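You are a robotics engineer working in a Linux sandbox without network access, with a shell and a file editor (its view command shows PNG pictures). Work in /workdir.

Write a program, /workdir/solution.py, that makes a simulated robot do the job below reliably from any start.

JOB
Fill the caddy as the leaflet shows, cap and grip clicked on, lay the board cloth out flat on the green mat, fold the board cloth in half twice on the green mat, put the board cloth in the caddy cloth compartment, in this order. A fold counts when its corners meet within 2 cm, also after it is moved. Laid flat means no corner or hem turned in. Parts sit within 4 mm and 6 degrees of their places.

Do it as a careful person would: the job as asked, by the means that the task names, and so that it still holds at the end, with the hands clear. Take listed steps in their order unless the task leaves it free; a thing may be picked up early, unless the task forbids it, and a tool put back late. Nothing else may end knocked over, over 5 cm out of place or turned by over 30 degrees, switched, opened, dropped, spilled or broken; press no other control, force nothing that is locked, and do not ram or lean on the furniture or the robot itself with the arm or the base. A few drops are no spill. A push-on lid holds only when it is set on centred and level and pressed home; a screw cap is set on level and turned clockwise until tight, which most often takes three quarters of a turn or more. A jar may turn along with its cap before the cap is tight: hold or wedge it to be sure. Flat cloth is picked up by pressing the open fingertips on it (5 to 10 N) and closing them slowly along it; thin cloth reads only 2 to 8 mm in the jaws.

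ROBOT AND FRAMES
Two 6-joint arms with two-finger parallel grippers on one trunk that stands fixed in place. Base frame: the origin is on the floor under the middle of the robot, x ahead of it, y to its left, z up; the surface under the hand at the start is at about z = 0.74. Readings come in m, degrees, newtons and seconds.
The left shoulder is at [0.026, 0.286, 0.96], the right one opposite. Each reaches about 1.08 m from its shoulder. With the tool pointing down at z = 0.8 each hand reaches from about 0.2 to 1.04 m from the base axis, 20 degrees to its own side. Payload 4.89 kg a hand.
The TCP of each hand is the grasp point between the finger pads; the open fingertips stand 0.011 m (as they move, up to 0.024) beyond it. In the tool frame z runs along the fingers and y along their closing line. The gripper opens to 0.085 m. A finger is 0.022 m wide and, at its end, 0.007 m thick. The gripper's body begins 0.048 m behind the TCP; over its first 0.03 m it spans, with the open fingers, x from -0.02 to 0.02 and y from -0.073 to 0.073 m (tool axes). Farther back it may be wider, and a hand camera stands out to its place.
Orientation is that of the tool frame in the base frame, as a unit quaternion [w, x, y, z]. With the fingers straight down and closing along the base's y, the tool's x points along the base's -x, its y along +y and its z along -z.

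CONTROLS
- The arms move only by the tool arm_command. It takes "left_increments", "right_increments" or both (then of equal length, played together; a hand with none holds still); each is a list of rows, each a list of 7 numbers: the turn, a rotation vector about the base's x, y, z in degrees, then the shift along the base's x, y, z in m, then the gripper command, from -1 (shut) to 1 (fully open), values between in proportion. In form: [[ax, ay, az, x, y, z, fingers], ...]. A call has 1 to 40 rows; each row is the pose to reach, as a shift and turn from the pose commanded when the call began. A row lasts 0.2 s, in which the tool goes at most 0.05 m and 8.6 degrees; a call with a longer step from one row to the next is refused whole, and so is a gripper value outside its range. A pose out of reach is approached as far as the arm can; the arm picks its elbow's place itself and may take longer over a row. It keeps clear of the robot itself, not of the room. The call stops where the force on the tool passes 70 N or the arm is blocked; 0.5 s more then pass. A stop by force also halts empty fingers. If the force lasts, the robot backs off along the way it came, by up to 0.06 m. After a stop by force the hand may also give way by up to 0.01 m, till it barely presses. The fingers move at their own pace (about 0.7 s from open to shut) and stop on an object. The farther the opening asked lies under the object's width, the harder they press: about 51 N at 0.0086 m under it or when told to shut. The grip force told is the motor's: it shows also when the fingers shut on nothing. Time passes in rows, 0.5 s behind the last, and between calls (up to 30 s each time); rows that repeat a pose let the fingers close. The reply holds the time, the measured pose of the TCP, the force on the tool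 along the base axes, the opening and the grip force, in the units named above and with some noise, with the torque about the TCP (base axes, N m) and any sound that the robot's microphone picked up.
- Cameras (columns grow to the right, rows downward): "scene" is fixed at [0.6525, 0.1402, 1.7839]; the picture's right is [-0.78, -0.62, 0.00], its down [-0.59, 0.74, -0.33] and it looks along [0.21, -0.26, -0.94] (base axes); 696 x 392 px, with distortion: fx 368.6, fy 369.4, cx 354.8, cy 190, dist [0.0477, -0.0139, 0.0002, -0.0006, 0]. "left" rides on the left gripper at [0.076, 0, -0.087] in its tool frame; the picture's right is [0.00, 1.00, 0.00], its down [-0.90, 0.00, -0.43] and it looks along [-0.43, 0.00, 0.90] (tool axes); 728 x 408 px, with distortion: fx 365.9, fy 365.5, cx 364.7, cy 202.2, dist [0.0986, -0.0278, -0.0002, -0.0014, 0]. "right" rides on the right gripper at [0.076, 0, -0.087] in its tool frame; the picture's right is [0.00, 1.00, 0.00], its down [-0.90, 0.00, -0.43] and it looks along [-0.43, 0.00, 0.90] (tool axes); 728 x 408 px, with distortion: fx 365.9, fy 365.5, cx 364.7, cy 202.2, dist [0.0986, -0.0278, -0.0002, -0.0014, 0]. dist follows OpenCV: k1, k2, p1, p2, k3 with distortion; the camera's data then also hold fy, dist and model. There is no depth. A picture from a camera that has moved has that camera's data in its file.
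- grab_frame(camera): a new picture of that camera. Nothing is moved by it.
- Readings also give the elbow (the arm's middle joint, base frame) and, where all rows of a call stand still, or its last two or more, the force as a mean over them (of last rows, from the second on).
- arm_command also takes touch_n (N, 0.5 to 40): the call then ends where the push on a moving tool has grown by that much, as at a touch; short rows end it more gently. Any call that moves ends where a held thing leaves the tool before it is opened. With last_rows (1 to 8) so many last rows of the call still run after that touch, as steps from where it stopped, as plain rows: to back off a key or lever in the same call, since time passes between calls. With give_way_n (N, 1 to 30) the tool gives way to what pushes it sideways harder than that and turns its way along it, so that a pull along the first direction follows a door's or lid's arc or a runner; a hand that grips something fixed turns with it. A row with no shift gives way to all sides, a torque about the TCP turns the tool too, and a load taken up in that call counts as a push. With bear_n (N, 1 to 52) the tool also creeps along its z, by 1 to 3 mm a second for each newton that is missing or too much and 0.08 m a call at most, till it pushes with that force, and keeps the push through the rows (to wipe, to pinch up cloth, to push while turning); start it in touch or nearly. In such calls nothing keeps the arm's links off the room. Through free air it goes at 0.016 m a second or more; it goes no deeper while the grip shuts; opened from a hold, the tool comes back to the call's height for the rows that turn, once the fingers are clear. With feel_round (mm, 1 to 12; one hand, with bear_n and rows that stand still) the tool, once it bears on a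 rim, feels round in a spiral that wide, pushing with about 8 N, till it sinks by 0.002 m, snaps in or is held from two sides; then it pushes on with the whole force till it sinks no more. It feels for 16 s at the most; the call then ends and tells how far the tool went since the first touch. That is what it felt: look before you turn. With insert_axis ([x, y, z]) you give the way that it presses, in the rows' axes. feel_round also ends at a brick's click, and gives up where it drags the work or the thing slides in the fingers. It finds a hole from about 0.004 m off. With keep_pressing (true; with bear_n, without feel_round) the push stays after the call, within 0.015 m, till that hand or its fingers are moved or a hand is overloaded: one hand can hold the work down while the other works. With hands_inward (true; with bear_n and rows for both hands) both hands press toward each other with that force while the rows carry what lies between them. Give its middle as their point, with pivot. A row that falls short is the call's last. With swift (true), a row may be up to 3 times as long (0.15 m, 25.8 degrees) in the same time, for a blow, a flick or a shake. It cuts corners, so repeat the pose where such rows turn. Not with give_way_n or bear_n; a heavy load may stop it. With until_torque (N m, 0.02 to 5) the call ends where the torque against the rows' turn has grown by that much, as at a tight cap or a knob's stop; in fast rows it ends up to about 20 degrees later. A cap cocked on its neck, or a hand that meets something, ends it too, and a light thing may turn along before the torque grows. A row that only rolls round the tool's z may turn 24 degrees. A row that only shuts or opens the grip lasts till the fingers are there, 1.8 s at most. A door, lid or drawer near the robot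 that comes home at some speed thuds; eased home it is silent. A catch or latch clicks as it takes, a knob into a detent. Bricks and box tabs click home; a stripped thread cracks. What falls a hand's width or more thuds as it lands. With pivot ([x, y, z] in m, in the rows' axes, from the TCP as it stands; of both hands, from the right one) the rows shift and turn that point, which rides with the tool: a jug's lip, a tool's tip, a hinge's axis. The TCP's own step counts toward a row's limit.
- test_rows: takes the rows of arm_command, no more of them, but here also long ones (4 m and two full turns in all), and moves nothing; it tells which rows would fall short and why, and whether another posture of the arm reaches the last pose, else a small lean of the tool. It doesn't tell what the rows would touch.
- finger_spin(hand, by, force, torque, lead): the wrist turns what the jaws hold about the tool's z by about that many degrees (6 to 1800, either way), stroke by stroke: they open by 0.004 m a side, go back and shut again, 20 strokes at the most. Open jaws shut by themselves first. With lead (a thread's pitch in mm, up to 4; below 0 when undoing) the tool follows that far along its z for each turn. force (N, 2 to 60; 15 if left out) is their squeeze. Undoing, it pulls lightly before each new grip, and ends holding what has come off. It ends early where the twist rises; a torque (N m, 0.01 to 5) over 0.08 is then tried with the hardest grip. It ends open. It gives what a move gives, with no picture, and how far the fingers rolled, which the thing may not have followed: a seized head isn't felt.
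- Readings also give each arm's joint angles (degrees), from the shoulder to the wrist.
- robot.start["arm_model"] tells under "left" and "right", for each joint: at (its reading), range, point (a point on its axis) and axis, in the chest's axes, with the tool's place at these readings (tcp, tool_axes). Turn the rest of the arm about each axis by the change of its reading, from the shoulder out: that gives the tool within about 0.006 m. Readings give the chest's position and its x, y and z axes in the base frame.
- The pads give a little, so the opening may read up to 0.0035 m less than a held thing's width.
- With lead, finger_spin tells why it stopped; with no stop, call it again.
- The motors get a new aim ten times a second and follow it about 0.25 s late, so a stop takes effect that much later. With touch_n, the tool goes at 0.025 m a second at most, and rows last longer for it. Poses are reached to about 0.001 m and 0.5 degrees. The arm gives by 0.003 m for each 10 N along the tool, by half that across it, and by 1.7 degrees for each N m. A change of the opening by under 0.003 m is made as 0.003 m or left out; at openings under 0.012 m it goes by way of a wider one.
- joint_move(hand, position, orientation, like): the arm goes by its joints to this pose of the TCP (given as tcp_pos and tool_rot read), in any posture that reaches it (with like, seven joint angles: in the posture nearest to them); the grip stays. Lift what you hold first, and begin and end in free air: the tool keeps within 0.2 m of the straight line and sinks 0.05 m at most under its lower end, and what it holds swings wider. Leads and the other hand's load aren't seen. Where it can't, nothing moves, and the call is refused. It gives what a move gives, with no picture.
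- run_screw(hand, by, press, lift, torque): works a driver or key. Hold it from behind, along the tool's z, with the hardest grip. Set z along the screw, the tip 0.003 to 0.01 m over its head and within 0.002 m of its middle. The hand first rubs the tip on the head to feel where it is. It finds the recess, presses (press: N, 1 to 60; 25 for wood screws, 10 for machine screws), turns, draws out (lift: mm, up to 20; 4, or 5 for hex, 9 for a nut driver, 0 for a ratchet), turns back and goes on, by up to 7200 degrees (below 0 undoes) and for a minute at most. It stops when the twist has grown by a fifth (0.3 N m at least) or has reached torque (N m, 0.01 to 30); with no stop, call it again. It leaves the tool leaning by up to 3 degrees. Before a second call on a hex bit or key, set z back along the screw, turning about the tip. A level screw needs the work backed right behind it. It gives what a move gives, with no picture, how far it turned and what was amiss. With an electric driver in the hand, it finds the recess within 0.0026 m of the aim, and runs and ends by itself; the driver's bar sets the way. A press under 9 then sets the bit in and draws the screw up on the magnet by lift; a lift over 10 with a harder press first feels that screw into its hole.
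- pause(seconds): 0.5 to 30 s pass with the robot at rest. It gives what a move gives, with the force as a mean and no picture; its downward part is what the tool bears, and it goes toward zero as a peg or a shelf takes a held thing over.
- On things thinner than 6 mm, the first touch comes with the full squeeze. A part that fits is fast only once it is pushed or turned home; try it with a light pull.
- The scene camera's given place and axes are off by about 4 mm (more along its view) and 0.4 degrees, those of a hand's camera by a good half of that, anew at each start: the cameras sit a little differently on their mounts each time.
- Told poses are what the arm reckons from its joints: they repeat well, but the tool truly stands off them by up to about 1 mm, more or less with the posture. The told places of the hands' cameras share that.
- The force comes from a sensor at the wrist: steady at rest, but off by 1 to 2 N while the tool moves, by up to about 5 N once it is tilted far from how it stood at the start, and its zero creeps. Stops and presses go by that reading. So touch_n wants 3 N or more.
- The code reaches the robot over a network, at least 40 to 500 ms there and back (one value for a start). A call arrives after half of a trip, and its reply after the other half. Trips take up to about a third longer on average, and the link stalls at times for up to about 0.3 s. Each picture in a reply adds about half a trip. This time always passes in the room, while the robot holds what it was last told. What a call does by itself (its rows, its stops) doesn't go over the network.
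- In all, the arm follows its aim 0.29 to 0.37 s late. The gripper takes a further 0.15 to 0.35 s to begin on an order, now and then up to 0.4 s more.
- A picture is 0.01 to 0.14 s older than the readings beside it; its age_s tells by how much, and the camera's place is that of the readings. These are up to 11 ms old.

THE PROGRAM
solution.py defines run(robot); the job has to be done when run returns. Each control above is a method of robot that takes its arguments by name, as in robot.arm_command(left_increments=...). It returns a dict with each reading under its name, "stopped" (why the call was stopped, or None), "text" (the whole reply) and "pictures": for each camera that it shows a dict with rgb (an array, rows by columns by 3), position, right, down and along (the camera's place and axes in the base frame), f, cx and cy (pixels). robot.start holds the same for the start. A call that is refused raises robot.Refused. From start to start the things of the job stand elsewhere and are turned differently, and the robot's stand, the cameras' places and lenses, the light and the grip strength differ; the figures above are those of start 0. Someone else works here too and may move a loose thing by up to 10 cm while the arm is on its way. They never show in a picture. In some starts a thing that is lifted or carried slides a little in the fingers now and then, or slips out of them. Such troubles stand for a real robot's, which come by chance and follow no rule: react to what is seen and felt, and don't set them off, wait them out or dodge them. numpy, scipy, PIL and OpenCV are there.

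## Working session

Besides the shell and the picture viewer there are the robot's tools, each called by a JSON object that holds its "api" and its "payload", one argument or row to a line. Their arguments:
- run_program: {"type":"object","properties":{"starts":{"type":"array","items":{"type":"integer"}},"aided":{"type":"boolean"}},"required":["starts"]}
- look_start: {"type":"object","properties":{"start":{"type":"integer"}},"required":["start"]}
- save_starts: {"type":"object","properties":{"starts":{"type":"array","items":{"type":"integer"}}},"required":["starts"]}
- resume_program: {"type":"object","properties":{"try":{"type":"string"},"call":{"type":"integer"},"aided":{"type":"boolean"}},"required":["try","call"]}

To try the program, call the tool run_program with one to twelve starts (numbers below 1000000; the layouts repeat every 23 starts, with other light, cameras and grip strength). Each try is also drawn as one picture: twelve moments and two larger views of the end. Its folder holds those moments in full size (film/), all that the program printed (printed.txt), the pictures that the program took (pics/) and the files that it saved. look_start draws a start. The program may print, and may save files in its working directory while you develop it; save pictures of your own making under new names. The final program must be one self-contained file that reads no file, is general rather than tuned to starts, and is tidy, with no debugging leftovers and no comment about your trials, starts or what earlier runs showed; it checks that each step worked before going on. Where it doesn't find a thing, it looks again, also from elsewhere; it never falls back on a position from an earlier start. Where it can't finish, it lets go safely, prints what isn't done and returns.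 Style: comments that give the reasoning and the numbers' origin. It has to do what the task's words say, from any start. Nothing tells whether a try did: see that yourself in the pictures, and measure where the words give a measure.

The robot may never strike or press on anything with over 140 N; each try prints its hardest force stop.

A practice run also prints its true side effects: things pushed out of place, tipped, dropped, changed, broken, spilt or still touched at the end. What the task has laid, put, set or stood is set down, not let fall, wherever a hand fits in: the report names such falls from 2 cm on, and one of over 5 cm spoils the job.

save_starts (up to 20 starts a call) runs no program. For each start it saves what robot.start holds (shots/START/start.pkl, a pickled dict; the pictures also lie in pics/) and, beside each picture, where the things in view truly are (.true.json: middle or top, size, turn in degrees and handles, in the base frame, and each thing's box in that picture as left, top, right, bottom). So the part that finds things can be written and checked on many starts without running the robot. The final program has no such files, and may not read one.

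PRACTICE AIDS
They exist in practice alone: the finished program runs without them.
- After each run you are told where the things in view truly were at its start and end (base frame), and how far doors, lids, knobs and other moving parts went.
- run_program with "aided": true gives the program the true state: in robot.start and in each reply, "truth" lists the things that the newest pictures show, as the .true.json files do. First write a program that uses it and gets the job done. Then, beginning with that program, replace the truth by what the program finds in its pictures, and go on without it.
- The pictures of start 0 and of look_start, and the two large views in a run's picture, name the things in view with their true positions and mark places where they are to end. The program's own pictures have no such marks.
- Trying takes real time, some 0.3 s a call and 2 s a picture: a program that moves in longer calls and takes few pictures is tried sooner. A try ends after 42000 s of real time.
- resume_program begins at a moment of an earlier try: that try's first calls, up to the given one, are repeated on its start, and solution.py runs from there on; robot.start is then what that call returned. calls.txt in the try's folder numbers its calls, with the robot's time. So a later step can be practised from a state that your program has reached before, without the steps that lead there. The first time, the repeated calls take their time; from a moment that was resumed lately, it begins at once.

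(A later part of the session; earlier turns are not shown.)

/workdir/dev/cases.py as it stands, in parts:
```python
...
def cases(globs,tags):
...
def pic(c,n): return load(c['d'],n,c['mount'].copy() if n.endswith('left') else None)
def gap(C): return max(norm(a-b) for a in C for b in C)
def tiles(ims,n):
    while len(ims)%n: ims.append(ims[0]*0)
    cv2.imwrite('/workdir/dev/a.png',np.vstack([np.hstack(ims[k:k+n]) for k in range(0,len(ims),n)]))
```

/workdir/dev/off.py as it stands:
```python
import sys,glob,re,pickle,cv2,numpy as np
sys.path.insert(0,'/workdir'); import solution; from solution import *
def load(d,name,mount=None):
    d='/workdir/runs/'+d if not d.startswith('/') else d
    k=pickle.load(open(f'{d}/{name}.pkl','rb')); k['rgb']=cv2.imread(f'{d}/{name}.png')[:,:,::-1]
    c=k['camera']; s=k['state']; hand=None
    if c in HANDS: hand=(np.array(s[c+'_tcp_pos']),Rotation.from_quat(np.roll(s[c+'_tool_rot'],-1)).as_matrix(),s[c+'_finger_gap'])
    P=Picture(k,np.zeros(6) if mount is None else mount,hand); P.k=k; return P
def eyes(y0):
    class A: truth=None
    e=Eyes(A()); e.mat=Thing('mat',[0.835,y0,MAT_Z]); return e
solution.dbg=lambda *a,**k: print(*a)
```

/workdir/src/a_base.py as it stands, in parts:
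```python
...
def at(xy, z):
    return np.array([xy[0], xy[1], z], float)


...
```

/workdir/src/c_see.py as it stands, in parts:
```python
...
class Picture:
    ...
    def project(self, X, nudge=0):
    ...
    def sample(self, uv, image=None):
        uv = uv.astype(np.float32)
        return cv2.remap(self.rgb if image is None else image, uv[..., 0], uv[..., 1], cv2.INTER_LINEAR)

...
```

```bash
cd /workdir && cat src/c_see.py | head -150
```

```text
# ---------------------------------------------------------------- pictures

def looks(colour, rgb):
    """Which pixels have this colour. They are scaled so that the bare table reads 1, 1, 1.

    On that scale the grip reads 1.1, 0.87, 0.24, the cloth 0.88, 0.46, 0.21, the bottle
    0.28, 0.69, 0.68, the mat 0.29, 0.46, 0.39, the caddy 0.72, 0.75, 0.8 and the pad 0.3.
    """
    total = rgb.sum(-1) + 0.05
    r, g, b = (rgb[..., k] / total for k in range(3))
    return {
        'yellow': lambda: (g - b > 0.15) & (g > 0.66 * r) & (r > g),
        'orange': lambda: (r - g > 0.12) & (g - b > 0.03) & (g < 0.68 * r),
        'red': lambda: (r - g > 0.2) & (g - b < 0.06),
        'green': lambda: (g - b > 0.13) & (g - r > 0.15),
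        'blue': lambda: b - np.maximum(r, g) > 0.12,
        'teal': lambda: (b - r > 0.145) & (g - r > 0.13) & (b - g < 0.08),
        'mat': lambda: (g - r > 0.07) & (b - r < 0.16) & (g - b > 0.02) & (g - b < 0.15),
        'black': lambda: (total < 1.55) & (abs(g - r) < 0.06) & (abs(b - g) < 0.06),
        'ink': lambda: total < 1.9,
        'grey': lambda: (total > 1.2) & (b - r > 0.018) & (b - r < 0.08) & (abs(2 * g - r - b) < 0.04),
    }[colour]()


def tint(colour, rgb):
    """How much of the colour there is: 0 for any grey, about 1 for the thing that has it."""
    r, g, b = np.moveaxis(rgb, -1, 0) / (rgb.sum(-1) + 0.05)
    return {'yellow': (np.minimum(r, g) - b) / 0.23, 'teal': (np.minimum(g, b) - r) / 0.2,
            'red': (r - np.maximum(g, b)) / 0.45, 'green': (g - np.maximum(r, b)) / 0.2,
            'blue': (b - np.maximum(r, g)) / 0.35, 'mat': (g - r) / 0.16}[colour]


def border(colour, inside, outside):
    """Whether a step from one colour to the next can be the border of a thing of that colour."""
    if colour == 'mark':    # a hole or a dot, in the caddy's plain top
        return (inside.min(-1) < 0.8 * outside.min(-1)) & (outside.min(-1) > 0.7 * outside.max(-1))
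    if colour == 'black':   # also against the mat, and against the caddy's shaded walls
        return (looks('ink', inside) & (inside.min(-1) > 0.7 * inside.max(-1))
                & ((outside.sum(-1) > 1.3 * inside.sum(-1)) | looks('mat', outside)))
    # Glossy sides, seen at a glance, keep only a third of their colour.
    return (tint(colour, inside) > 0.27) & (tint(colour, outside) < 0.55 * tint(colour, inside))


class Picture:
    """A camera's picture. `mount` is that camera's error: three shifts, three turns."""

    def __init__(self, data, mount, hand=None):
        self.data, self.mount = data, mount
        self.axes = np.stack([data['right'], data['down'], data['along']], 1)
        rgb = cv2.GaussianBlur(data['rgb'].astype(np.float32), (0, 0), 0.7)
        plain = rgb[rgb.min(2) > 0.7 * rgb.max(2)]
        level = plain.sum(1)
        low, high = np.percentile(level, [65, 92])
        self.rgb = rgb / np.median(plain[(level >= low) & (level <= high)], 0)
        self.size = np.array(rgb.shape[1::-1])
        self.free = np.ones(rgb.shape[:2], np.uint8)    # not covered by the hand's own fingers
        if hand:
            p, R, gap = hand
            for side in (-1, 1):
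                pad = grid([-0.012, 0.012], [gap / 2 - 0.001, gap / 2 + 0.009], [tip(gap) + 0.001, -0.02])
                link = np.vstack([grid([-0.013, 0.013], [gap / 2 - 0.001, gap / 2 + 0.019], [tip(gap) - 0.022]),
                                  grid([-0.021, 0.021], [gap / 2 - 0.008, gap / 2 + 0.02], [tip(gap) - 0.04]),
                                  grid([-0.021, 0.021], [gap / 2 - 0.02, 0.075], [-0.06])])
                for points in (pad, link):
                    self.cover(self.free, p + points * [1, side, 1] @ R.T)

    @property
    def eye(self):
        return self.data['position'] + self.axes @ self.mount[:3]

    def rays(self, X, nudge=0):
        """Points in the camera's own frame."""
        mount = self.mount + nudge
        return ((X - self.data['position']) @ self.axes - mount[:3]) @ turn(mount[3:])

    def project(self, X, nudge=0):
        d = self.rays(np.asarray(X, float), nudge)
        x, y = (d[..., k] / np.maximum(d[..., 2], 1e-3) for k in (0, 1))
        k1, k2, p1, p2, _ = self.data['dist']
        r2 = np.minimum(x * x + y * y, 2.)    # the lens's formula turns back outside the picture
        k = 1 + r2 * (k1 + r2 * k2)
        u = x * k + 2 * p1 * x * y + p2 * (r2 + 2 * np.minimum(x * x, 2))
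        v = y * k + 2 * p2 * x * y + p1 * (r2 + 2 * np.minimum(y * y, 2))
        return np.stack([self.data['f'] * u + self.data['cx'],
                         self.data['fy'] * v + self.data['cy']], -1).clip(-3000, 3000)

    def cover(self, mask, X):
        cv2.fillConvexPoly(mask, cv2.convexHull(self.project(X).round().astype(np.int32)), 0)

    def sample(self, uv, image=None):
        uv = uv.astype(np.float32)
        return cv2.remap(self.rgb if image is None else image, uv[..., 0], uv[..., 1], cv2.INTER_LINEAR)

    def outline(self, thing, points, colour, reach, free):
        """Points of a convex piece's outline, their normals, and how far off the picture has them."""
        d = self.rays(thing.place(points))
        if d[:, 2].min() < 0.02:
            return None
        flat = self.data['f'] * d[:, :2] / d[:, 2:]
        a = cv2.convexHull(flat.astype(np.float32), returnPoints=False)[:, 0]
        b = np.roll(a, -1)
        ends = np.cumsum(norm(flat[b] - flat[a]))
        along = np.arange(0.5, ends[-1], 3.)
        k = np.searchsorted(ends, along)
        share = 1 - (ends[k] - along) / norm(flat[b] - flat[a])[k]
        local = points[a[k]] + share[:, None] * (points[b[k]] - points[a[k]])
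        normal = unit(flat[b] - flat[a])[k] @ [[0, -1], [1, 0]]
        uv = self.project(thing.place(local))
        shown = self.sample(uv[:, None] + normal[:, None] * [[-3], [3]], free).min(1) > 0
        clear = local[:, 2] >= max(thing.sunk, thing.shape.foot if thing.shape and thing.R[2, 2] > 0.99 else -1)
        for low, high in thing.shape.printed if thing.shape else ():
            clear &= (local[:, 2] < low) | (local[:, 2] > high)
        shown &= clear
        if not shown.any():
            return None
        local, normal, uv = local[shown], normal[shown], uv[shown]
        t = np.arange(-reach - 2, reach + 2.1, 0.5)
        rgb = self.sample(uv[:, None] + normal[:, None] * t[:, None])
        step = norm(rgb[:, 6:-2] - rgb[:, 2:-6])
        t = t[4:-4]
        score = step * border(colour, rgb[:, :-8], rgb[:, 8:]) * np.exp(-0.5 * (t / reach) ** 2)
        # The edge lies at the middle of the steepest stretch.
        near = abs(t - t[score.argmax(1)][:, None]) < 1.6
        weight = near * np.maximum(step - 0.5 * (step * near).max(1, keepdims=True), 0) + 1e-9
        offset = (weight * t).sum(1) / weight.sum(1)
        found = score.max(1) > 0.015
        if colour == 'black':   # a line of shadow is dark as well, but only for a pixel or two
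            found &= border(colour, *self.sample(uv[:, None] + normal[:, None] * (offset[:, None] + [-6, 2])[..., None]).swapaxes(0, 1))
        return local, normal, np.where(found, offset, np.nan), shown.sum() / clear.sum()


# How far a fit may move a thing from its first guess: three shifts, three turns.
STANDING = (0.05, 0.05, 1e-5, 0.005, 0.005, 20)
LYING = (0.05, 0.05, 0.003, 0.5, 0.5, 20)           # on the table, the mat or the caddy's floor
ANY_WAY = (0.05, 0.05, 0.02, 20, 20, 20)
IN_HAND = (0.0003, 0.0003, 0.01, 0.2, 0.2, 0.2)     # what slides, slides down


def fit(thing, pictures, freedom, others=(), reaches=(8, 5, 3, 2.5), calibrate=False):
    """Move a thing until its outline lies on the pictures' edges.

    `others` may hide it. With `calibrate` the camera's mount is fitted too. The result has
    `match`, the share of its outline in view that lies on an edge, and `views`, the sum over
    the pictures and its pieces of the share that is in view.
    """
    frees = []
    for picture in pictures:
        frees.append(picture.free.copy())
        for other in [*others, *thing.carried()]:
            if other.hides(thing, picture.eye):
```

```bash
cd /workdir && cat src/c_eyes.py
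```

```text
# ---------------------------------------------------------------- finding things

PARK = {LEFT: (np.array([0.55, 0.55, 1.02]), tool()), RIGHT: (np.array([0.55, -0.45, 1.02]), tool())}
TABLE_EDGE = 0.585
FOUND = 0.6     # true outlines match to 0.75 or more, wrong ones to 0.5 at the most


def sight(hand, target, spin, distance):
    """The pose whose camera looks at the target from as nearly above as the arm can reach."""
    away = unit((target - BASE[hand]) * [1, 1, 0])
    for slant in range(0, 51, 5):
        swing = turn(slant * np.cross(away, UP))
        R = swing @ tool(spin, -20)     # the target shows above the fingers
        p = target + distance * swing @ UP - R @ CAMERA
        if in_reach(hand, p, R):
            break
    return p, R


def caddy_guesses(pictures, plan):
    """Its grey gives the caddy within 2 cm; the pattern of holes and dots does the rest."""
    grey = plan.votes(pictures, 'grey', TABLE + CADDY_TOP)
    smooth = plan.blur(grey, 0.002)
    marks = np.array([mark.mean(0)[:2] for mark in CADDY_MARKS])
    between = np.vstack([marks[:8] + [0.018, 0], marks[:4] + [0, 0.016],
                         ring(0.026, 0, *BOTTLE_HOLE[:2], count=8)[:, :2]])
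    shifts = np.arange(-0.024, 0.025, 0.003)
    for patch in plan.patches(grey > 0.5, 0.02, 0.025)[:2]:
        middle, along = rectangle(patch)
        for yaw in (along - 90, along + 90):
            poses = grid(shifts, shifts, np.arange(-9, 10, 1.5)) + [*middle, yaw]
            turned = rz(poses[:, 2])[:, :2, :2].transpose(0, 2, 1)
            score = (plan.read(smooth, poses[:, None, :2] + between @ turned).mean(1)
                     - plan.read(smooth, poses[:, None, :2] + marks @ turned).mean(1))
            for pose in poses[np.argsort(-score)[[0, 5, 20]]]:
                yield Thing('caddy', at(pose, TABLE + 0.001), rz(pose[2]))  # partly on the 2 mm mat


def box_guesses(name, pictures, plan):
    shape = SHAPES[name]
    mask = np.uint8(plan.votes(pictures, shape.colour, TABLE + shape.height) > 0.5)
    mask = cv2.morphologyEx(mask, cv2.MORPH_OPEN, plan.disc(0.012))   # no thin dark walls and shadows
    for patch in plan.patches(mask, 0.3 * shape.width * shape.length, 0.012)[:5]:
        middle, along = rectangle(patch)
        yield Thing(name, at(middle, TABLE), rz(along))


def round_guesses(name, pictures, plan):
    """Rough poses for a round part, standing or lying, from where the pictures have its colour."""
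    shape = SHAPES[name]
    radius, half = shape.width / 2, shape.outline[:, 2].max() / 2
    # Pictures from different sides agree on the colour only where the part stands.
    votes = np.mean([plan.votes(pictures, shape.colour, TABLE + z) for z in shape.plain], 0)
    for xy in plan.peaks(plan.blur(votes, 0.6 * radius) - plan.blur(votes, 2 * radius), 6, 0.008):
        yield (Thing(name, at(xy, TABLE + RACK_FLOOR), sunk=RACK_TOP - 0.003) if name in PENS
               else Thing(name, at(xy, TABLE)))
    # Lying, it has its colour at both ends, whatever is printed between them, and not around.
    votes = plan.votes(pictures, shape.colour, TABLE + radius)
    cells, yaws = np.arange(-26, 27) * plan.cell, np.arange(0, 180, 5)
    scores = []
    for yaw in yaws:
        along, aside = abs(grid(cells, cells) @ rz(yaw)[:2, :2]).T.reshape(2, len(cells), -1)
        beyond = np.maximum(along - half, aside - radius)
        ends, around = (beyond < 0) & (along > half - 0.03), (beyond > 0) & (beyond < 0.008)
        scores.append(cv2.filter2D(votes, -1, ends / ends.sum() - around / around.sum()))
    for xy in plan.peaks(np.max(scores, 0), 4, 0.015):
        R = rz(yaws[plan.read(np.argmax(scores, 0), xy)]) @ ry(90)
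        yield Thing(name, at(xy, TABLE + radius) - R[:, 2] * half, R)


def right_way_round(part, pictures):
    """A fallen part's outline fits either way round; a detail at one end tells which."""
    length = part.shape.outline[:, 2].max()
    other = fit(part.posed(part.place([0, 0, length]), part.R @ rx(180)), pictures, LYING, reaches=(12, 8, 5, 3))

    def evidence(thing, picture):
        def colours(z, by=0):
            return picture.sample(picture.project(thing.place(ring(0.003, z, count=8)) + by)[None])

        if part.name in PENS:
            return max(colours(PEN_BAND + z, 0.007 * UP).min() for z in (-0.003, 0, 0.003))
        # Seen end on, the cap's mouth is darker than its top, and the bottle's foot than its neck.
        facing = max(unit(thing.p - picture.eye) @ thing.R[:, 2], 0)
        return facing * ({'cap': 0.4, 'bottle': 0.7}[part.name] - colours(-0.3 * facing * part.shape.width).mean())

    dbg('  round', [[round(float(evidence(t, p)), 2) for p in pictures] for t in (part, other)])  #DBG
    return max(part, other, key=lambda thing: sum(evidence(thing, picture) for picture in pictures))


class Eyes:
    """Keeps track of where things are. The kit is seen with the right hand's camera."""

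    def __init__(self, arms):
        self.arms = arms
        self.mounts = {camera: np.zeros(6) for camera in (*HANDS, 'scene')}
        self.things = {}    # the caddy and the loose parts
        self.load = None    # what the right hand holds, in the tool's frame
        self.fixed = np.empty((0, 4))   # balls for the pens' rack and the leaflet
        self.mat = self.dots = None

    def snap(self, camera):
        arms = self.arms
        hand = (*arms.pose(camera), arms.opening(camera)) if camera in HANDS else None
        return Picture(arms.picture(camera), self.mounts[camera], hand)

    def look(self, hand, target, spin, distance):
        self.arms.travel(hand, sight(hand, target, spin, distance))
        return self.snap(hand)

    def around(self, hand, target, distance, spins=(-70, 0, 70), aside=0.):
        """Pictures of a spot from several sides, beginning with the side that is nearest."""
        if posture(hand, *self.arms.pose(hand))[1] * posture(hand, *sight(hand, target, spins[-1], distance))[1] > 0:
            spins = spins[::-1]
        return [self.look(hand, target + at(aside * heading(spin), 0), spin, distance) for spin in spins]

    def everything(self, *skip):
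        things = list(self.things.values())
        if 'caddy' in self.things:
            things += self.things['caddy'].carried()
        return [thing for thing in things if thing.name not in skip]

    def obstacles(self, *skip):
        return np.vstack([self.fixed, *(thing.balls() for thing in self.everything(*skip))])

    def fit(self, thing, pictures, freedom=STANDING, **options):
        others = list(self.things.values()) if thing.name == 'caddy' else self.everything()
        if self.load and len(pictures) == 1:
            others.append(self.load.out_of(*self.arms.pose(RIGHT)))
        return fit(thing, pictures, freedom, others, **options)

    def on_mat(self, p, margin):
        return (abs((p - self.mat.p) @ self.mat.R)[..., :2] < MAT_HALF + margin).all(-1)

    # ---- searching

    def kit_plan(self):
        return Plan([TABLE_EDGE, self.mat.p[1] - 0.9], [1.22, self.mat.p[1] + 0.25], 0.003)

    def sweep(self):
        """Overlapping pictures of the table from the mat's middle to its right end."""
        return [self.look(RIGHT, np.array([0.87, self.mat.p[1] + y, TABLE]), spin, 0.39) for y, spin in
                [(-0.68, 90), (-0.5, 90), (-0.32, 90), (-0.14, 90), (-0.14, -90), (-0.42, -90)]]

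    def search(self, name, pictures, plan, also=(), reaches=(10, 6, 3, 2.5)):
        """The pose that explains the pictures best, or None."""
        if name == 'caddy':
            contents = self.things[name].contents if name in self.things else ()
            guesses = [Thing(name, guess.p, guess.R, contents=contents) for guess in caddy_guesses(pictures, plan)]
        else:
            taken = [thing.balls() for thing in self.everything(name, 'caddy')]
            guesses = (box_guesses if SHAPES[name].length else round_guesses)(name, pictures, plan)
            guesses = [guess for guess in guesses
                       if all(room_between(guess.balls(), balls) > -0.012 for balls in taken)] + [*also]

        def worth(thing):
            return thing.match * min(thing.views / 1.2, 1) ** 0.5

        fits = sorted((self.fit(guess, pictures, STANDING if guess.upright else LYING, reaches=reaches)
                       for guess in guesses), key=worth)
        if fits and name != 'caddy' and worth(fits[-1]) < 0.8:     # it may lean on something
            # On the caddy's wall, that lifts its middle by 0.02 and tips it by 20 degrees.
            leaning = [self.fit(guess.moved(np.array([0, 0, 0.02 * abs(way), *(20 * way * guess.across)])),
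                                pictures, ANY_WAY, reaches=(14, 10, 6, 4, 3, 2.5))
                       for guess in fits[-3:] for way in (0, -1, 1)]
            fits += [thing for thing in sorted(leaning, key=worth) if worth(thing) > worth(fits[-1]) + 0.12]
        dbg('  search', name, ['%.2f/%.1f' % (f.match, f.views) for f in fits[::-1][:4]], fits[-1].p if fits else None, fits[-1].R[2, 2] if fits else None)  #DBG
        if not fits or worth(fits[-1]) < FOUND:
            return None
        return fits[-1]

    def find(self, name, also=()):
        """Look for a thing where it was, then all over the kit's side of the table."""
        found = None
        if name in self.things:
            spot = self.things[name].place([0, 0.1, 0] if name == 'caddy' else [0, 0, 0])
            pictures = self.around(RIGHT, at(spot, TABLE + 0.02), 0.36, aside=0.06)
            found = self.search(name, pictures, self.kit_plan(), also)
        found = found or self.search(name, self.sweep(), self.kit_plan(), also)
        if not found:
            raise Trouble(f'the {name} is nowhere to be seen')
        if not found.upright:
            # It is looked at once more from close by, and toward each end; not from where the leaflet stands.
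            axis, middle = np.cross(found.across, UP), found.middle
            pictures = self.around(RIGHT, middle, 0.33, aside=0.06) + [
                self.look(RIGHT, spot, wrap(bearing(found.across), 180), 0.33)
                for spot in (middle - 0.17 * axis, middle + 0.17 * axis) if spot[0] < 1.05]
            found = self.search(name, pictures, self.kit_plan(), [found]) or found
            if found.lying and not found.shape.length:
                found = right_way_round(found, pictures)
        self.things[name] = found
        self.audit(name)  #DBG
        return found

    def check(self, name, picture, if_hidden=True):
        """Whether the picture has a thing about where it was; if so, its place is brought up to date."""
        before = self.things[name]
        now = self.fit(before, [picture], reaches=(10, 6, 3, 2.5))
        dbg('  check', name, 'match %.2f views %.2f' % (now.match, now.views), ((now.p - before.p) * 1000).round(1), '%.1f' % wrap(now.yaw - before.yaw))  #DBG
        if now.views < (2.5 if name == 'caddy' else 0.3):
            return if_hidden
        if now.match >= FOUND:
            self.things[name] = now
        self.audit(name)  #DBG
        return now.match >= FOUND

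    def audit(self, name, thing=None, tag='audit'):  #DBG
        thing = thing or self.things[name]; key = {'caddy': 'caddy', 'pad': 'pad', 'grip': 'grip', 'bottle': 'bottle', 'cap': 'cap'}.get(name, 'pen')  #DBG
        c = thing.place([0, 0, 0.018 if name == 'caddy' else 0.0115 if name == 'pad' else thing.shape.height / 2])  #DBG
        t = min((t for t in self.arms.truth or () if t['name'].endswith(key) and 'centre' in t), key=lambda t: norm(t['centre'] - c), default=None)  #DBG
        if t: e = c - t['centre']; dbg('   ', tag, name, 'err', (e * 1000).round(1), 'tilt', t['tilt'], 'yaw %.1f' % wrap(thing.yaw - t['yaw'], 180) if key in ('caddy', 'pad', 'grip') else '', 'BAD' if norm(e) > 0.003 else '')  #DBG

    # ---- the first look

    def find_mat(self, scene):
        plan = Plan([TABLE_EDGE, -0.5], [1.2, 0.8], 0.003)
        patches = plan.patches(plan.votes([scene], 'mat', MAT_Z) > 0.5, 0.03, 0.01)
        if not patches:
            raise Trouble('the mat is nowhere to be seen')
        # The caddy may hide much of its right side, so the guess goes by the left and far edges.
        corner = np.percentile(patches[0], 99.5, axis=0)
        self.mat = fit(Thing('mat', at(corner - MAT_HALF, MAT_Z)), [scene], STANDING)

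    def find_leaflet(self, scene):
        """Its print gives the line on which the leaflet stands; from there it leans back by 35 degrees."""
        plan = Plan(self.mat.p[:2] + [MAT_HALF[0] + 0.01, -0.7], [1.3, self.mat.p[1] + 0.4], 0.004)
        for thing in self.everything():
            balls = thing.balls()[:, None]
            scene.cover(scene.free, np.vstack(balls[..., :3] + (balls[..., 3:] + 0.015) * ring(1, 0, count=8)))
        ink = plan.votes([scene], 'ink', TABLE)
        for patch in plan.patches(cv2.dilate(ink, plan.disc(0.035)), 0.03, 0.01)[:1]:
            xy = patch[plan.read(ink, patch) > 0]
            # Of the lines that touch the print from in front, the foot is the nearest to its middle.
            R = min(rz(np.arange(-20, 21)), key=lambda R: -np.percentile((xy - xy.mean(0)) @ R[:2, 0], 1))
            depth, along = (xy @ R[:2, :2]).T
            foot = np.percentile(depth, 1) - 0.015
            span = along[depth < foot + 0.11]
            y, z = grid(np.arange(span.min() - 0.02, span.max() + 0.03, 0.03), np.arange(0.01, 0.27, 0.03)).T
            centres = np.c_[foot + 0.02 + 0.7 * z, y, TABLE + z] @ R.T
            self.fixed = np.vstack([self.fixed, np.c_[centres, np.full(len(z), 0.02)]])

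    def read_dots(self, pictures):
        """Which pen goes into which hole."""
        spots = self.things['caddy'].place(DOTS)[None]
        votes = np.array([sum(looks(SHAPES[pen].colour, picture.sample(picture.project(spots)))[0]
                              & (picture.sample(picture.project(spots), picture.free)[0] > 0)
                              for picture in pictures) for pen in PENS])
        self.dots = [PENS[k] for k in linear_sum_assignment(-votes.T)[1]]

    def survey(self):
        self.arms.go(PARK, hold=1)
        scene = self.snap('scene')
        self.find_mat(scene)
        pictures, plan = self.sweep(), self.kit_plan()
        caddy = self.search('caddy', pictures, plan, reaches=(10, 6, 5)) or self.find('caddy')
        # Close-ups of the holes from three sides tell how the camera sits on its mount.
        pictures += self.around(RIGHT, caddy.place([0, 0.11, CADDY_TOP]), 0.25, (-90, 0, 90))
        self.things['caddy'] = fit(caddy, pictures, STANDING, reaches=(8, 5, 3, 2.5, 2.5), calibrate=True)
        self.read_dots(pictures)
        # Things of a colour of their own come first; they then rule out wrong guesses for the others.
        parts = ('grip', *PENS[1:], 'pad', 'bottle', PENS[0], 'cap')
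        for name in parts:
            found = self.search(name, pictures, plan)
            if found:
                self.things[name] = found
        for name in parts:
            self.things[name] = self.fit(self.things[name], pictures) if name in self.things else self.find(name)
        feet = np.array([self.things[pen].p[:2] for pen in PENS])
        middle, along = rectangle(feet)
        reach = norm(feet - middle).max() + 0.009
        rack = [[*(middle + t * heading(along)), TABLE + 0.015, 0.019] for t in np.linspace(-reach, reach, 13)]
        self.fixed = np.array(rack)
        self.find_leaflet(scene)
```

```bash
cd /workdir && sed -n 150,240p src/c_see.py; grep -n "COMPARTMENT\|CADDY_TOP\|MAT_\b\|MAT_Z =" src/b_things.py; sed -n '/def park_caddy/,$p' src/d_kit.py; cat > dev/k3.py <<'E'
from cases import *
cs=[c for c in cases(sys.argv[1].split(','),sys.argv[2].split(',')) if len(c['views'])>=2]
print(len(cs)); a,b=int(sys.argv[3]),int(sys.argv[4])
ims=[]
for c in cs[a:b]:
    C=c['C']; m=C.mean(0); z=C[:,2].max()
    for n in [c['top']]+c['views'][:2]:
        P=pic(c,n); s=np.arange(-0.05,0.03,0.00032)
        X=np.dstack([*np.meshgrid(m[0]+s[::-1],m[1]+s[::-1],indexing='ij'),np.full((len(s),len(s)),m[2])])
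        im=np.clip(P.sample(P.project(X))[...,::-1]*220,0,255).astype(np.uint8).copy()
        for q in C:
            e=P.eye; w=e+(q-e)*(m[2]-e[2])/(q[2]-e[2])
            cv2.circle(im,(int((s[-1]-(w[1]-m[1]))/0.00032),int((s[-1]-(w[0]-m[0]))/0.00032)),2,(255,0,0),-1)
        cv2.putText(im,'%s %s %s %d'%(c['d'][-11:].replace('_start',':').strip('/'),c['tag'][:3],n[5],1000*gap(C)),(3,245),0,0.45,(255,255,255),1)
        ims.append(im)
tiles(ims,6)
E
cd dev && python3 k3.py 077 STOWED 0 10
```

```text
            if other.hides(thing, picture.eye):
                picture.cover(frees[-1], other.place(other.shape.outline))
        for bottle in (other for other in [thing, *others] if other.name == 'bottle'):
            picture.cover(frees[-1], bottle.place(BOTTLE_NECK))
    # The mounts are off by some 2.5 mm and 0.25 degrees.
    sigma = np.array([*freedom, *([0.003] * 3 + [0.3] * 3 if calibrate else [])])
    nudges = np.diag(np.tile([1e-4] * 3 + [0.05] * 3, len(sigma) // 6))
    total = np.zeros(len(sigma))
    for reach in reaches:
        slopes, offsets, views = [], [], []
        for picture, free in zip(pictures, frees):
            found = [picture.outline(thing, points, colour, reach, free) for points, colour in thing.pieces()]
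            found = [f for f in found if f is not None]
            if found:
                local, normal, offset = (np.concatenate([f[k] for f in found]) for k in range(3))
                uv = picture.project(thing.place(local))
                slopes.append(np.stack([
                    ((picture.project(thing.moved(n[:6]).place(local), n[6:] if calibrate else 0) - uv)
                     * normal).sum(1) / n.sum() for n in nudges], 1))
                offsets.append(offset)
                views.append(sum(f[3] for f in found))
        if not offsets:
            return thing.rated(0, 0)
        J, r = np.vstack(slopes), np.concatenate(offsets)
        count, J, r = len(r), J[~np.isnan(r)], r[~np.isnan(r)]
        step = np.zeros(len(sigma))
        for scale in np.array([1, 0.5, 0.3, 0.3]) * reach:
            weight = 0.5 / (1 + ((r - J @ step) / scale) ** 2) ** 2
            step = np.linalg.solve(J.T * weight @ J + np.diag(sigma ** -2.),
                                   J.T @ (weight * r) - total / sigma ** 2)
        thing, total = thing.moved(step[:6]), total + step
        if calibrate:
            pictures[0].mount += step[6:]
    # Shadows and the gap round a seated part add some 0.7 mm to the picture's own blur.
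    slack = 0.55 * reach + 0.0007 * pictures[-1].data['f'] / norm(thing.p - pictures[-1].eye)
    return thing.rated(np.sum(abs(r - J @ step) < slack) / count, sum(views))


class Plan:
    """A grid over the table, on which pictures are laid as seen from straight above."""

    def __init__(self, low, high, cell):
        self.low, self.cell = np.array(low[:2], float), cell
        xs, ys = (np.arange(low[k], high[k], cell) for k in (0, 1))
        self.xy = grid(xs, ys).reshape(len(xs), len(ys), 2)

    def where(self, picture, z):
        return picture.project(np.dstack([self.xy, np.full(self.xy.shape[:2], z)]))

    def votes(self, pictures, colour, z):
        """For each cell, the share of the pictures that has the colour at this height."""
        yes, shown = 0, 0
        for picture in pictures:
            uv = self.where(picture, z)
            free = picture.sample(uv, picture.free) > 0
            yes, shown = yes + (looks(colour, picture.sample(uv)) & free), shown + 1. * free
        return (yes / np.maximum(shown, 1)).astype(np.float32)

    def read(self, image, xy):
        """The image's values at these places."""
        index = np.clip(((xy - self.low) / self.cell).round().astype(int), 0, np.array(image.shape) - 1)
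        return image[index[..., 0], index[..., 1]]

    def blur(self, image, width):
        return cv2.GaussianBlur(np.float32(image), (0, 0), width / self.cell)

    def disc(self, radius):
        size = 2 * round(radius / self.cell) + 1
        return cv2.getStructuringElement(cv2.MORPH_ELLIPSE, (size, size))

    def peaks(self, score, count, apart):
        top = (score == cv2.dilate(score, self.disc(apart))) & (score > 0.3 * score.max()) & (score > 0)
        return self.xy[top][np.argsort(-score[top])[:count]]

    def patches(self, mask, least, bridge):
        """The cells of each patch of at least that area, the largest first. Gaps are bridged."""
        mask = cv2.morphologyEx(np.uint8(mask), cv2.MORPH_CLOSE, self.disc(bridge / 2))
        _, labels, stats, _ = cv2.connectedComponentsWithStats(mask)
        areas = stats[1:, cv2.CC_STAT_AREA] * self.cell ** 2
        return [self.xy[labels == k + 1] for k in np.argsort(-areas) if areas[k] >= least]


def rectangle(xy):
    """The middle of the smallest rectangle round these points, and its long side's bearing."""
    corners = cv2.boxPoints(cv2.minAreaRect(xy.astype(np.float32)))
    return corners.mean(0), bearing(max(corners[1:3] - corners[:2], key=norm))
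63:CADDY_HALF, CADDY_TOP, CADDY_FLOOR = np.array([0.105, 0.156]), 0.036, 0.004
64:COMPARTMENT = np.array([0., -0.052, CADDY_FLOOR])
67:DOTS = [at(hole - [0, 0.0174, 0], CADDY_TOP) for hole in PEN_HOLES]
68:CADDY_MARKS = [*(ring(0.00865, CADDY_TOP - 0.001, *hole[:2]) for hole in PEN_HOLES),
69:               *(ring(0.0043, CADDY_TOP, *dot[:2]) for dot in DOTS),
70:               ring(0.021, CADDY_TOP - 0.001, *BOTTLE_HOLE[:2])]
71:MAT_HALF, MAT_Z = np.array([0.183, 0.167]), TABLE + 0.002
    def park_caddy(self):
        """Slide the caddy off the mat and turn its compartment toward the robot."""
        y = self.eyes.mat.p[1]
        # Any farther right than -0.3, the left hand would not reach into the compartment.
        goal, free = (0.755, max(y - 0.4, -0.3), -90), (0.73, y - 0.365)     # there it can turn without touching
        for _ in range(5):
            caddy = self.things['caddy']
            off = wrap(goal[2] - caddy.yaw)
            if norm(caddy.p[:2] - goal[:2]) < 0.008 and abs(off) < 2.5:
                return
            yaw = caddy.yaw + np.clip(off, -100, 100)   # the wrist cannot follow a half turn
            stops = [(free[0], caddy.p[1], caddy.yaw), (*free, caddy.yaw), (*free, yaw)] if abs(off) > 6 else [
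                (goal[0], caddy.p[1], yaw)]
            self.slide_caddy(stops + [goal] * int(abs(off) <= 100))
        raise Trouble('the caddy is not off the mat')
7
```

View /workdir/dev/a.png

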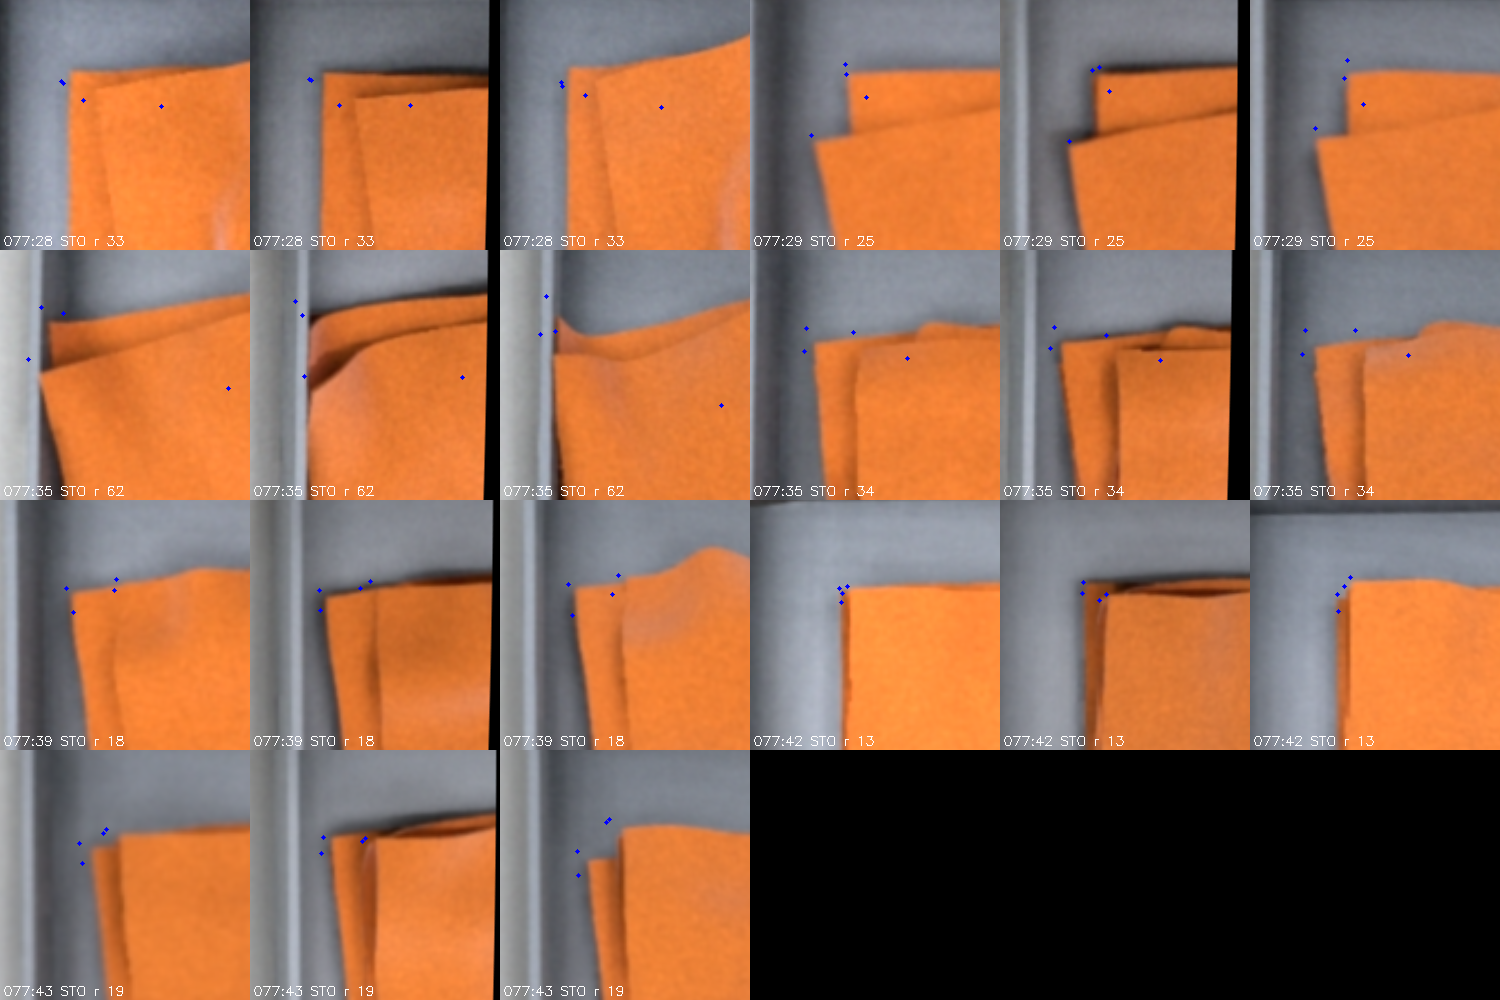

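```bash
cd /workdir/dev && cat > k4.py <<'E'
from cases import *
cs=cases(sys.argv[1].split(','),sys.argv[2].split(','))
print(len(cs)); a,b=int(sys.argv[3]),int(sys.argv[4]); which=sys.argv[5] if len(sys.argv)>5 else 'top'
ims=[]
for c in cs[a:b]:
    C=c['C']; m=at(c['quad'].mean(0),C[:,2].mean())
    n=c['top'] if which=='top' else c['views'][int(which)]
    k=0.00075
    P=pic(c,n); s=np.arange(-0.1,0.1,k)
    X=np.dstack([*np.meshgrid(m[0]+s[::-1],m[1]+s[::-1],indexing='ij'),np.full((len(s),len(s)),m[2])])
    im=P.sample(P.project(X)); im=np.clip((im/np.percentile(im[...,0],97))**2*250,0,255)[...,::-1].astype(np.uint8).copy()
    for q in C:
        e=P.eye; w=e+(q-e)*(m[2]-e[2])/(q[2]-e[2])
        cv2.circle(im,(int((s[-1]-(w[1]-m[1]))/k),int((s[-1]-(w[0]-m[0]))/k)),2,(255,255,0),-1)
    cv2.putText(im,'%s %s %s %d'%(c['d'][-11:].replace('_start',':').strip('/'),c['tag'][:5],c['t'],1000*gap(C)),(3,260),0,0.45,(255,255,255),1)
    ims.append(im)
tiles(ims,6)
E
python3 k4.py 079 FOLD2,EDGE,RELAID 0 30
```

```text
29
```

View /workdir/dev/a.png

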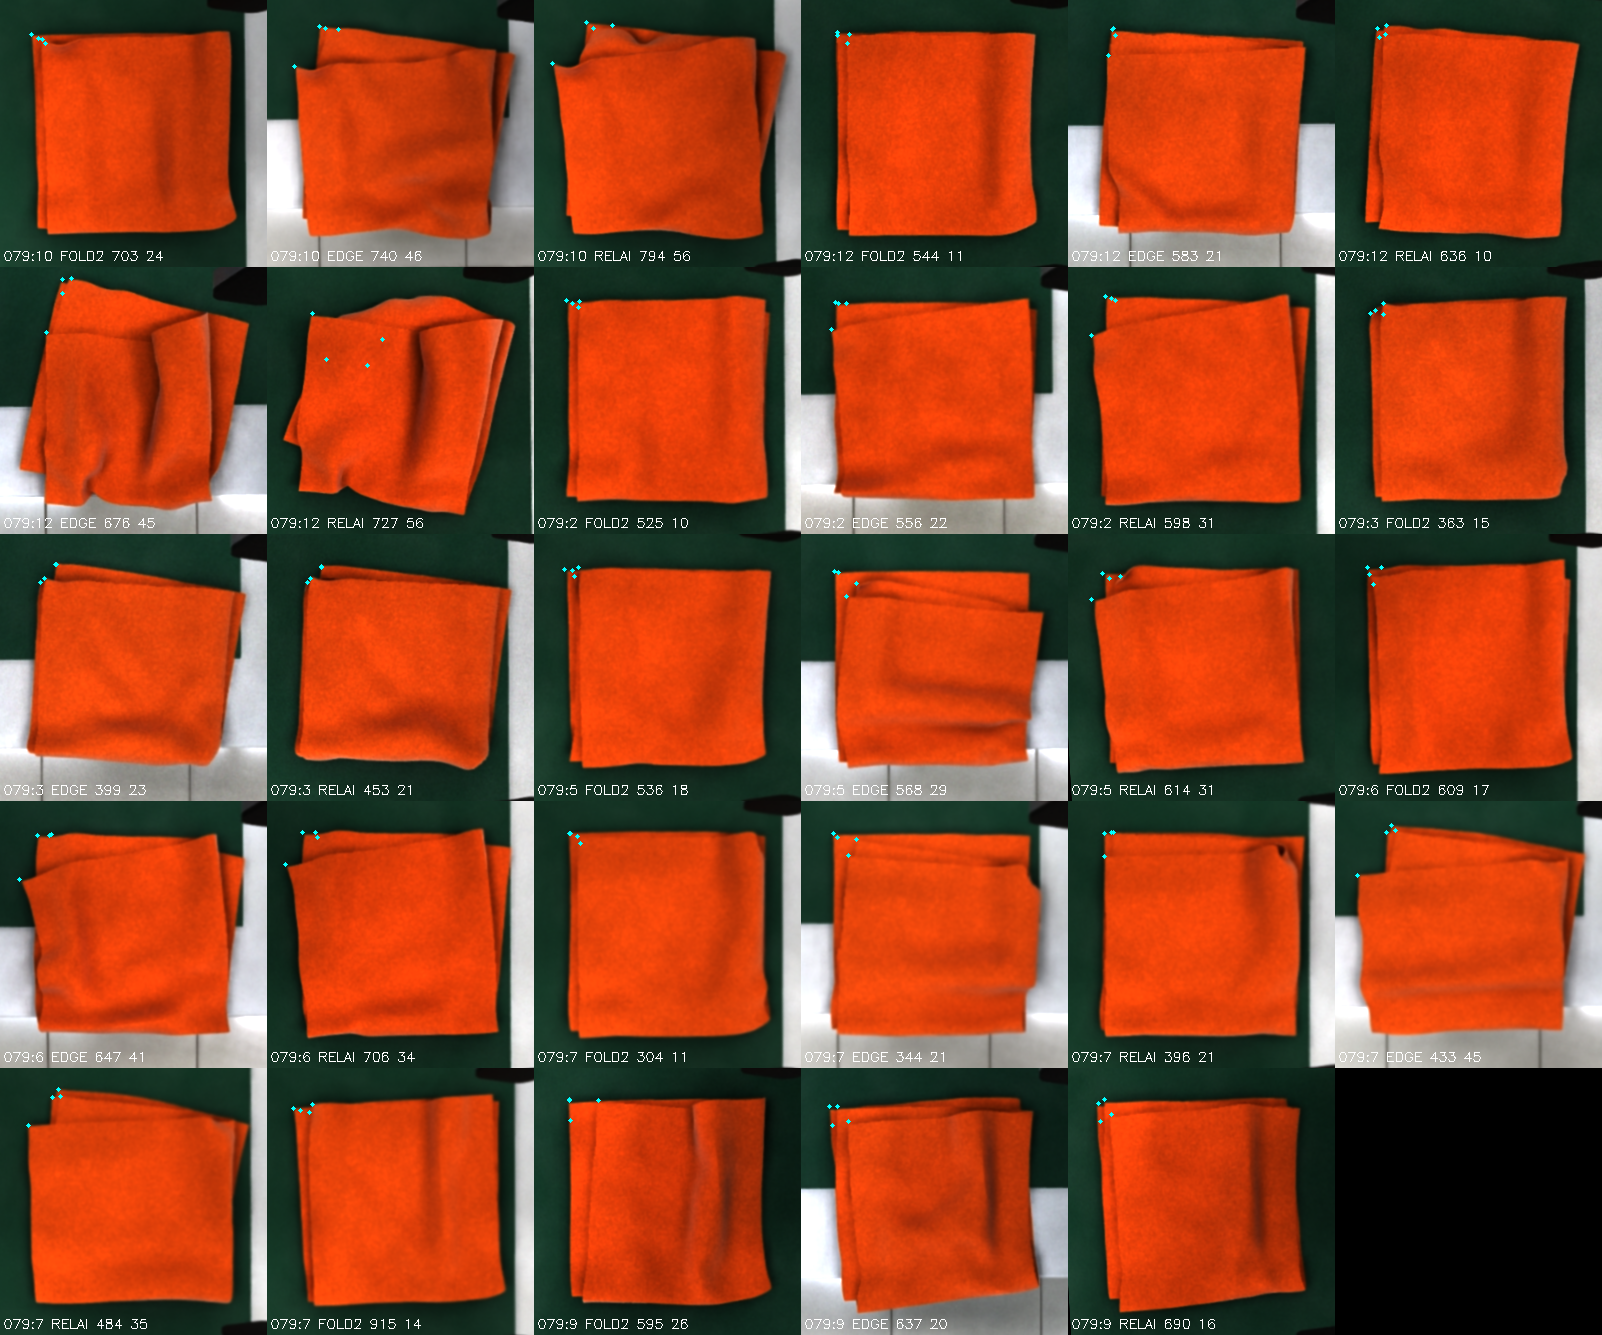

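```bash
cd /workdir && cat dev/mont.py; ls runs/079_start3/film; python3 dev/mont.py 3 runs/079_start2/v018_left.png runs/079_start2/v019_left.png runs/079_start11/v023_left.png runs/079_start11/v047_left.png runs/079_start12/v020_left.png runs/079_start12/v023_left.png runs/079_start3/v038_scene.png $(ls runs/079_start3/film/* | tail -2)
```

```text
import sys,cv2,numpy as np
n=int(sys.argv[1]); ims=[cv2.imread(f) for f in sys.argv[2:]]
h,w=ims[0].shape[:2]; ims=[cv2.resize(i,(w,h)) for i in ims]
while len(ims)%n: ims.append(ims[0]*0)
cv2.imwrite('/workdir/dev/a.png',np.vstack([np.hstack(ims[k:k+n]) for k in range(0,len(ims),n)]))
00_0s.png
01_22s.png
02_63s.png
03_92s.png
04_116s.png
05_161s.png
06_184s.png
07_258s.png
08_327s.png
09_383s.png
10_471s.png
11_482s.png
```

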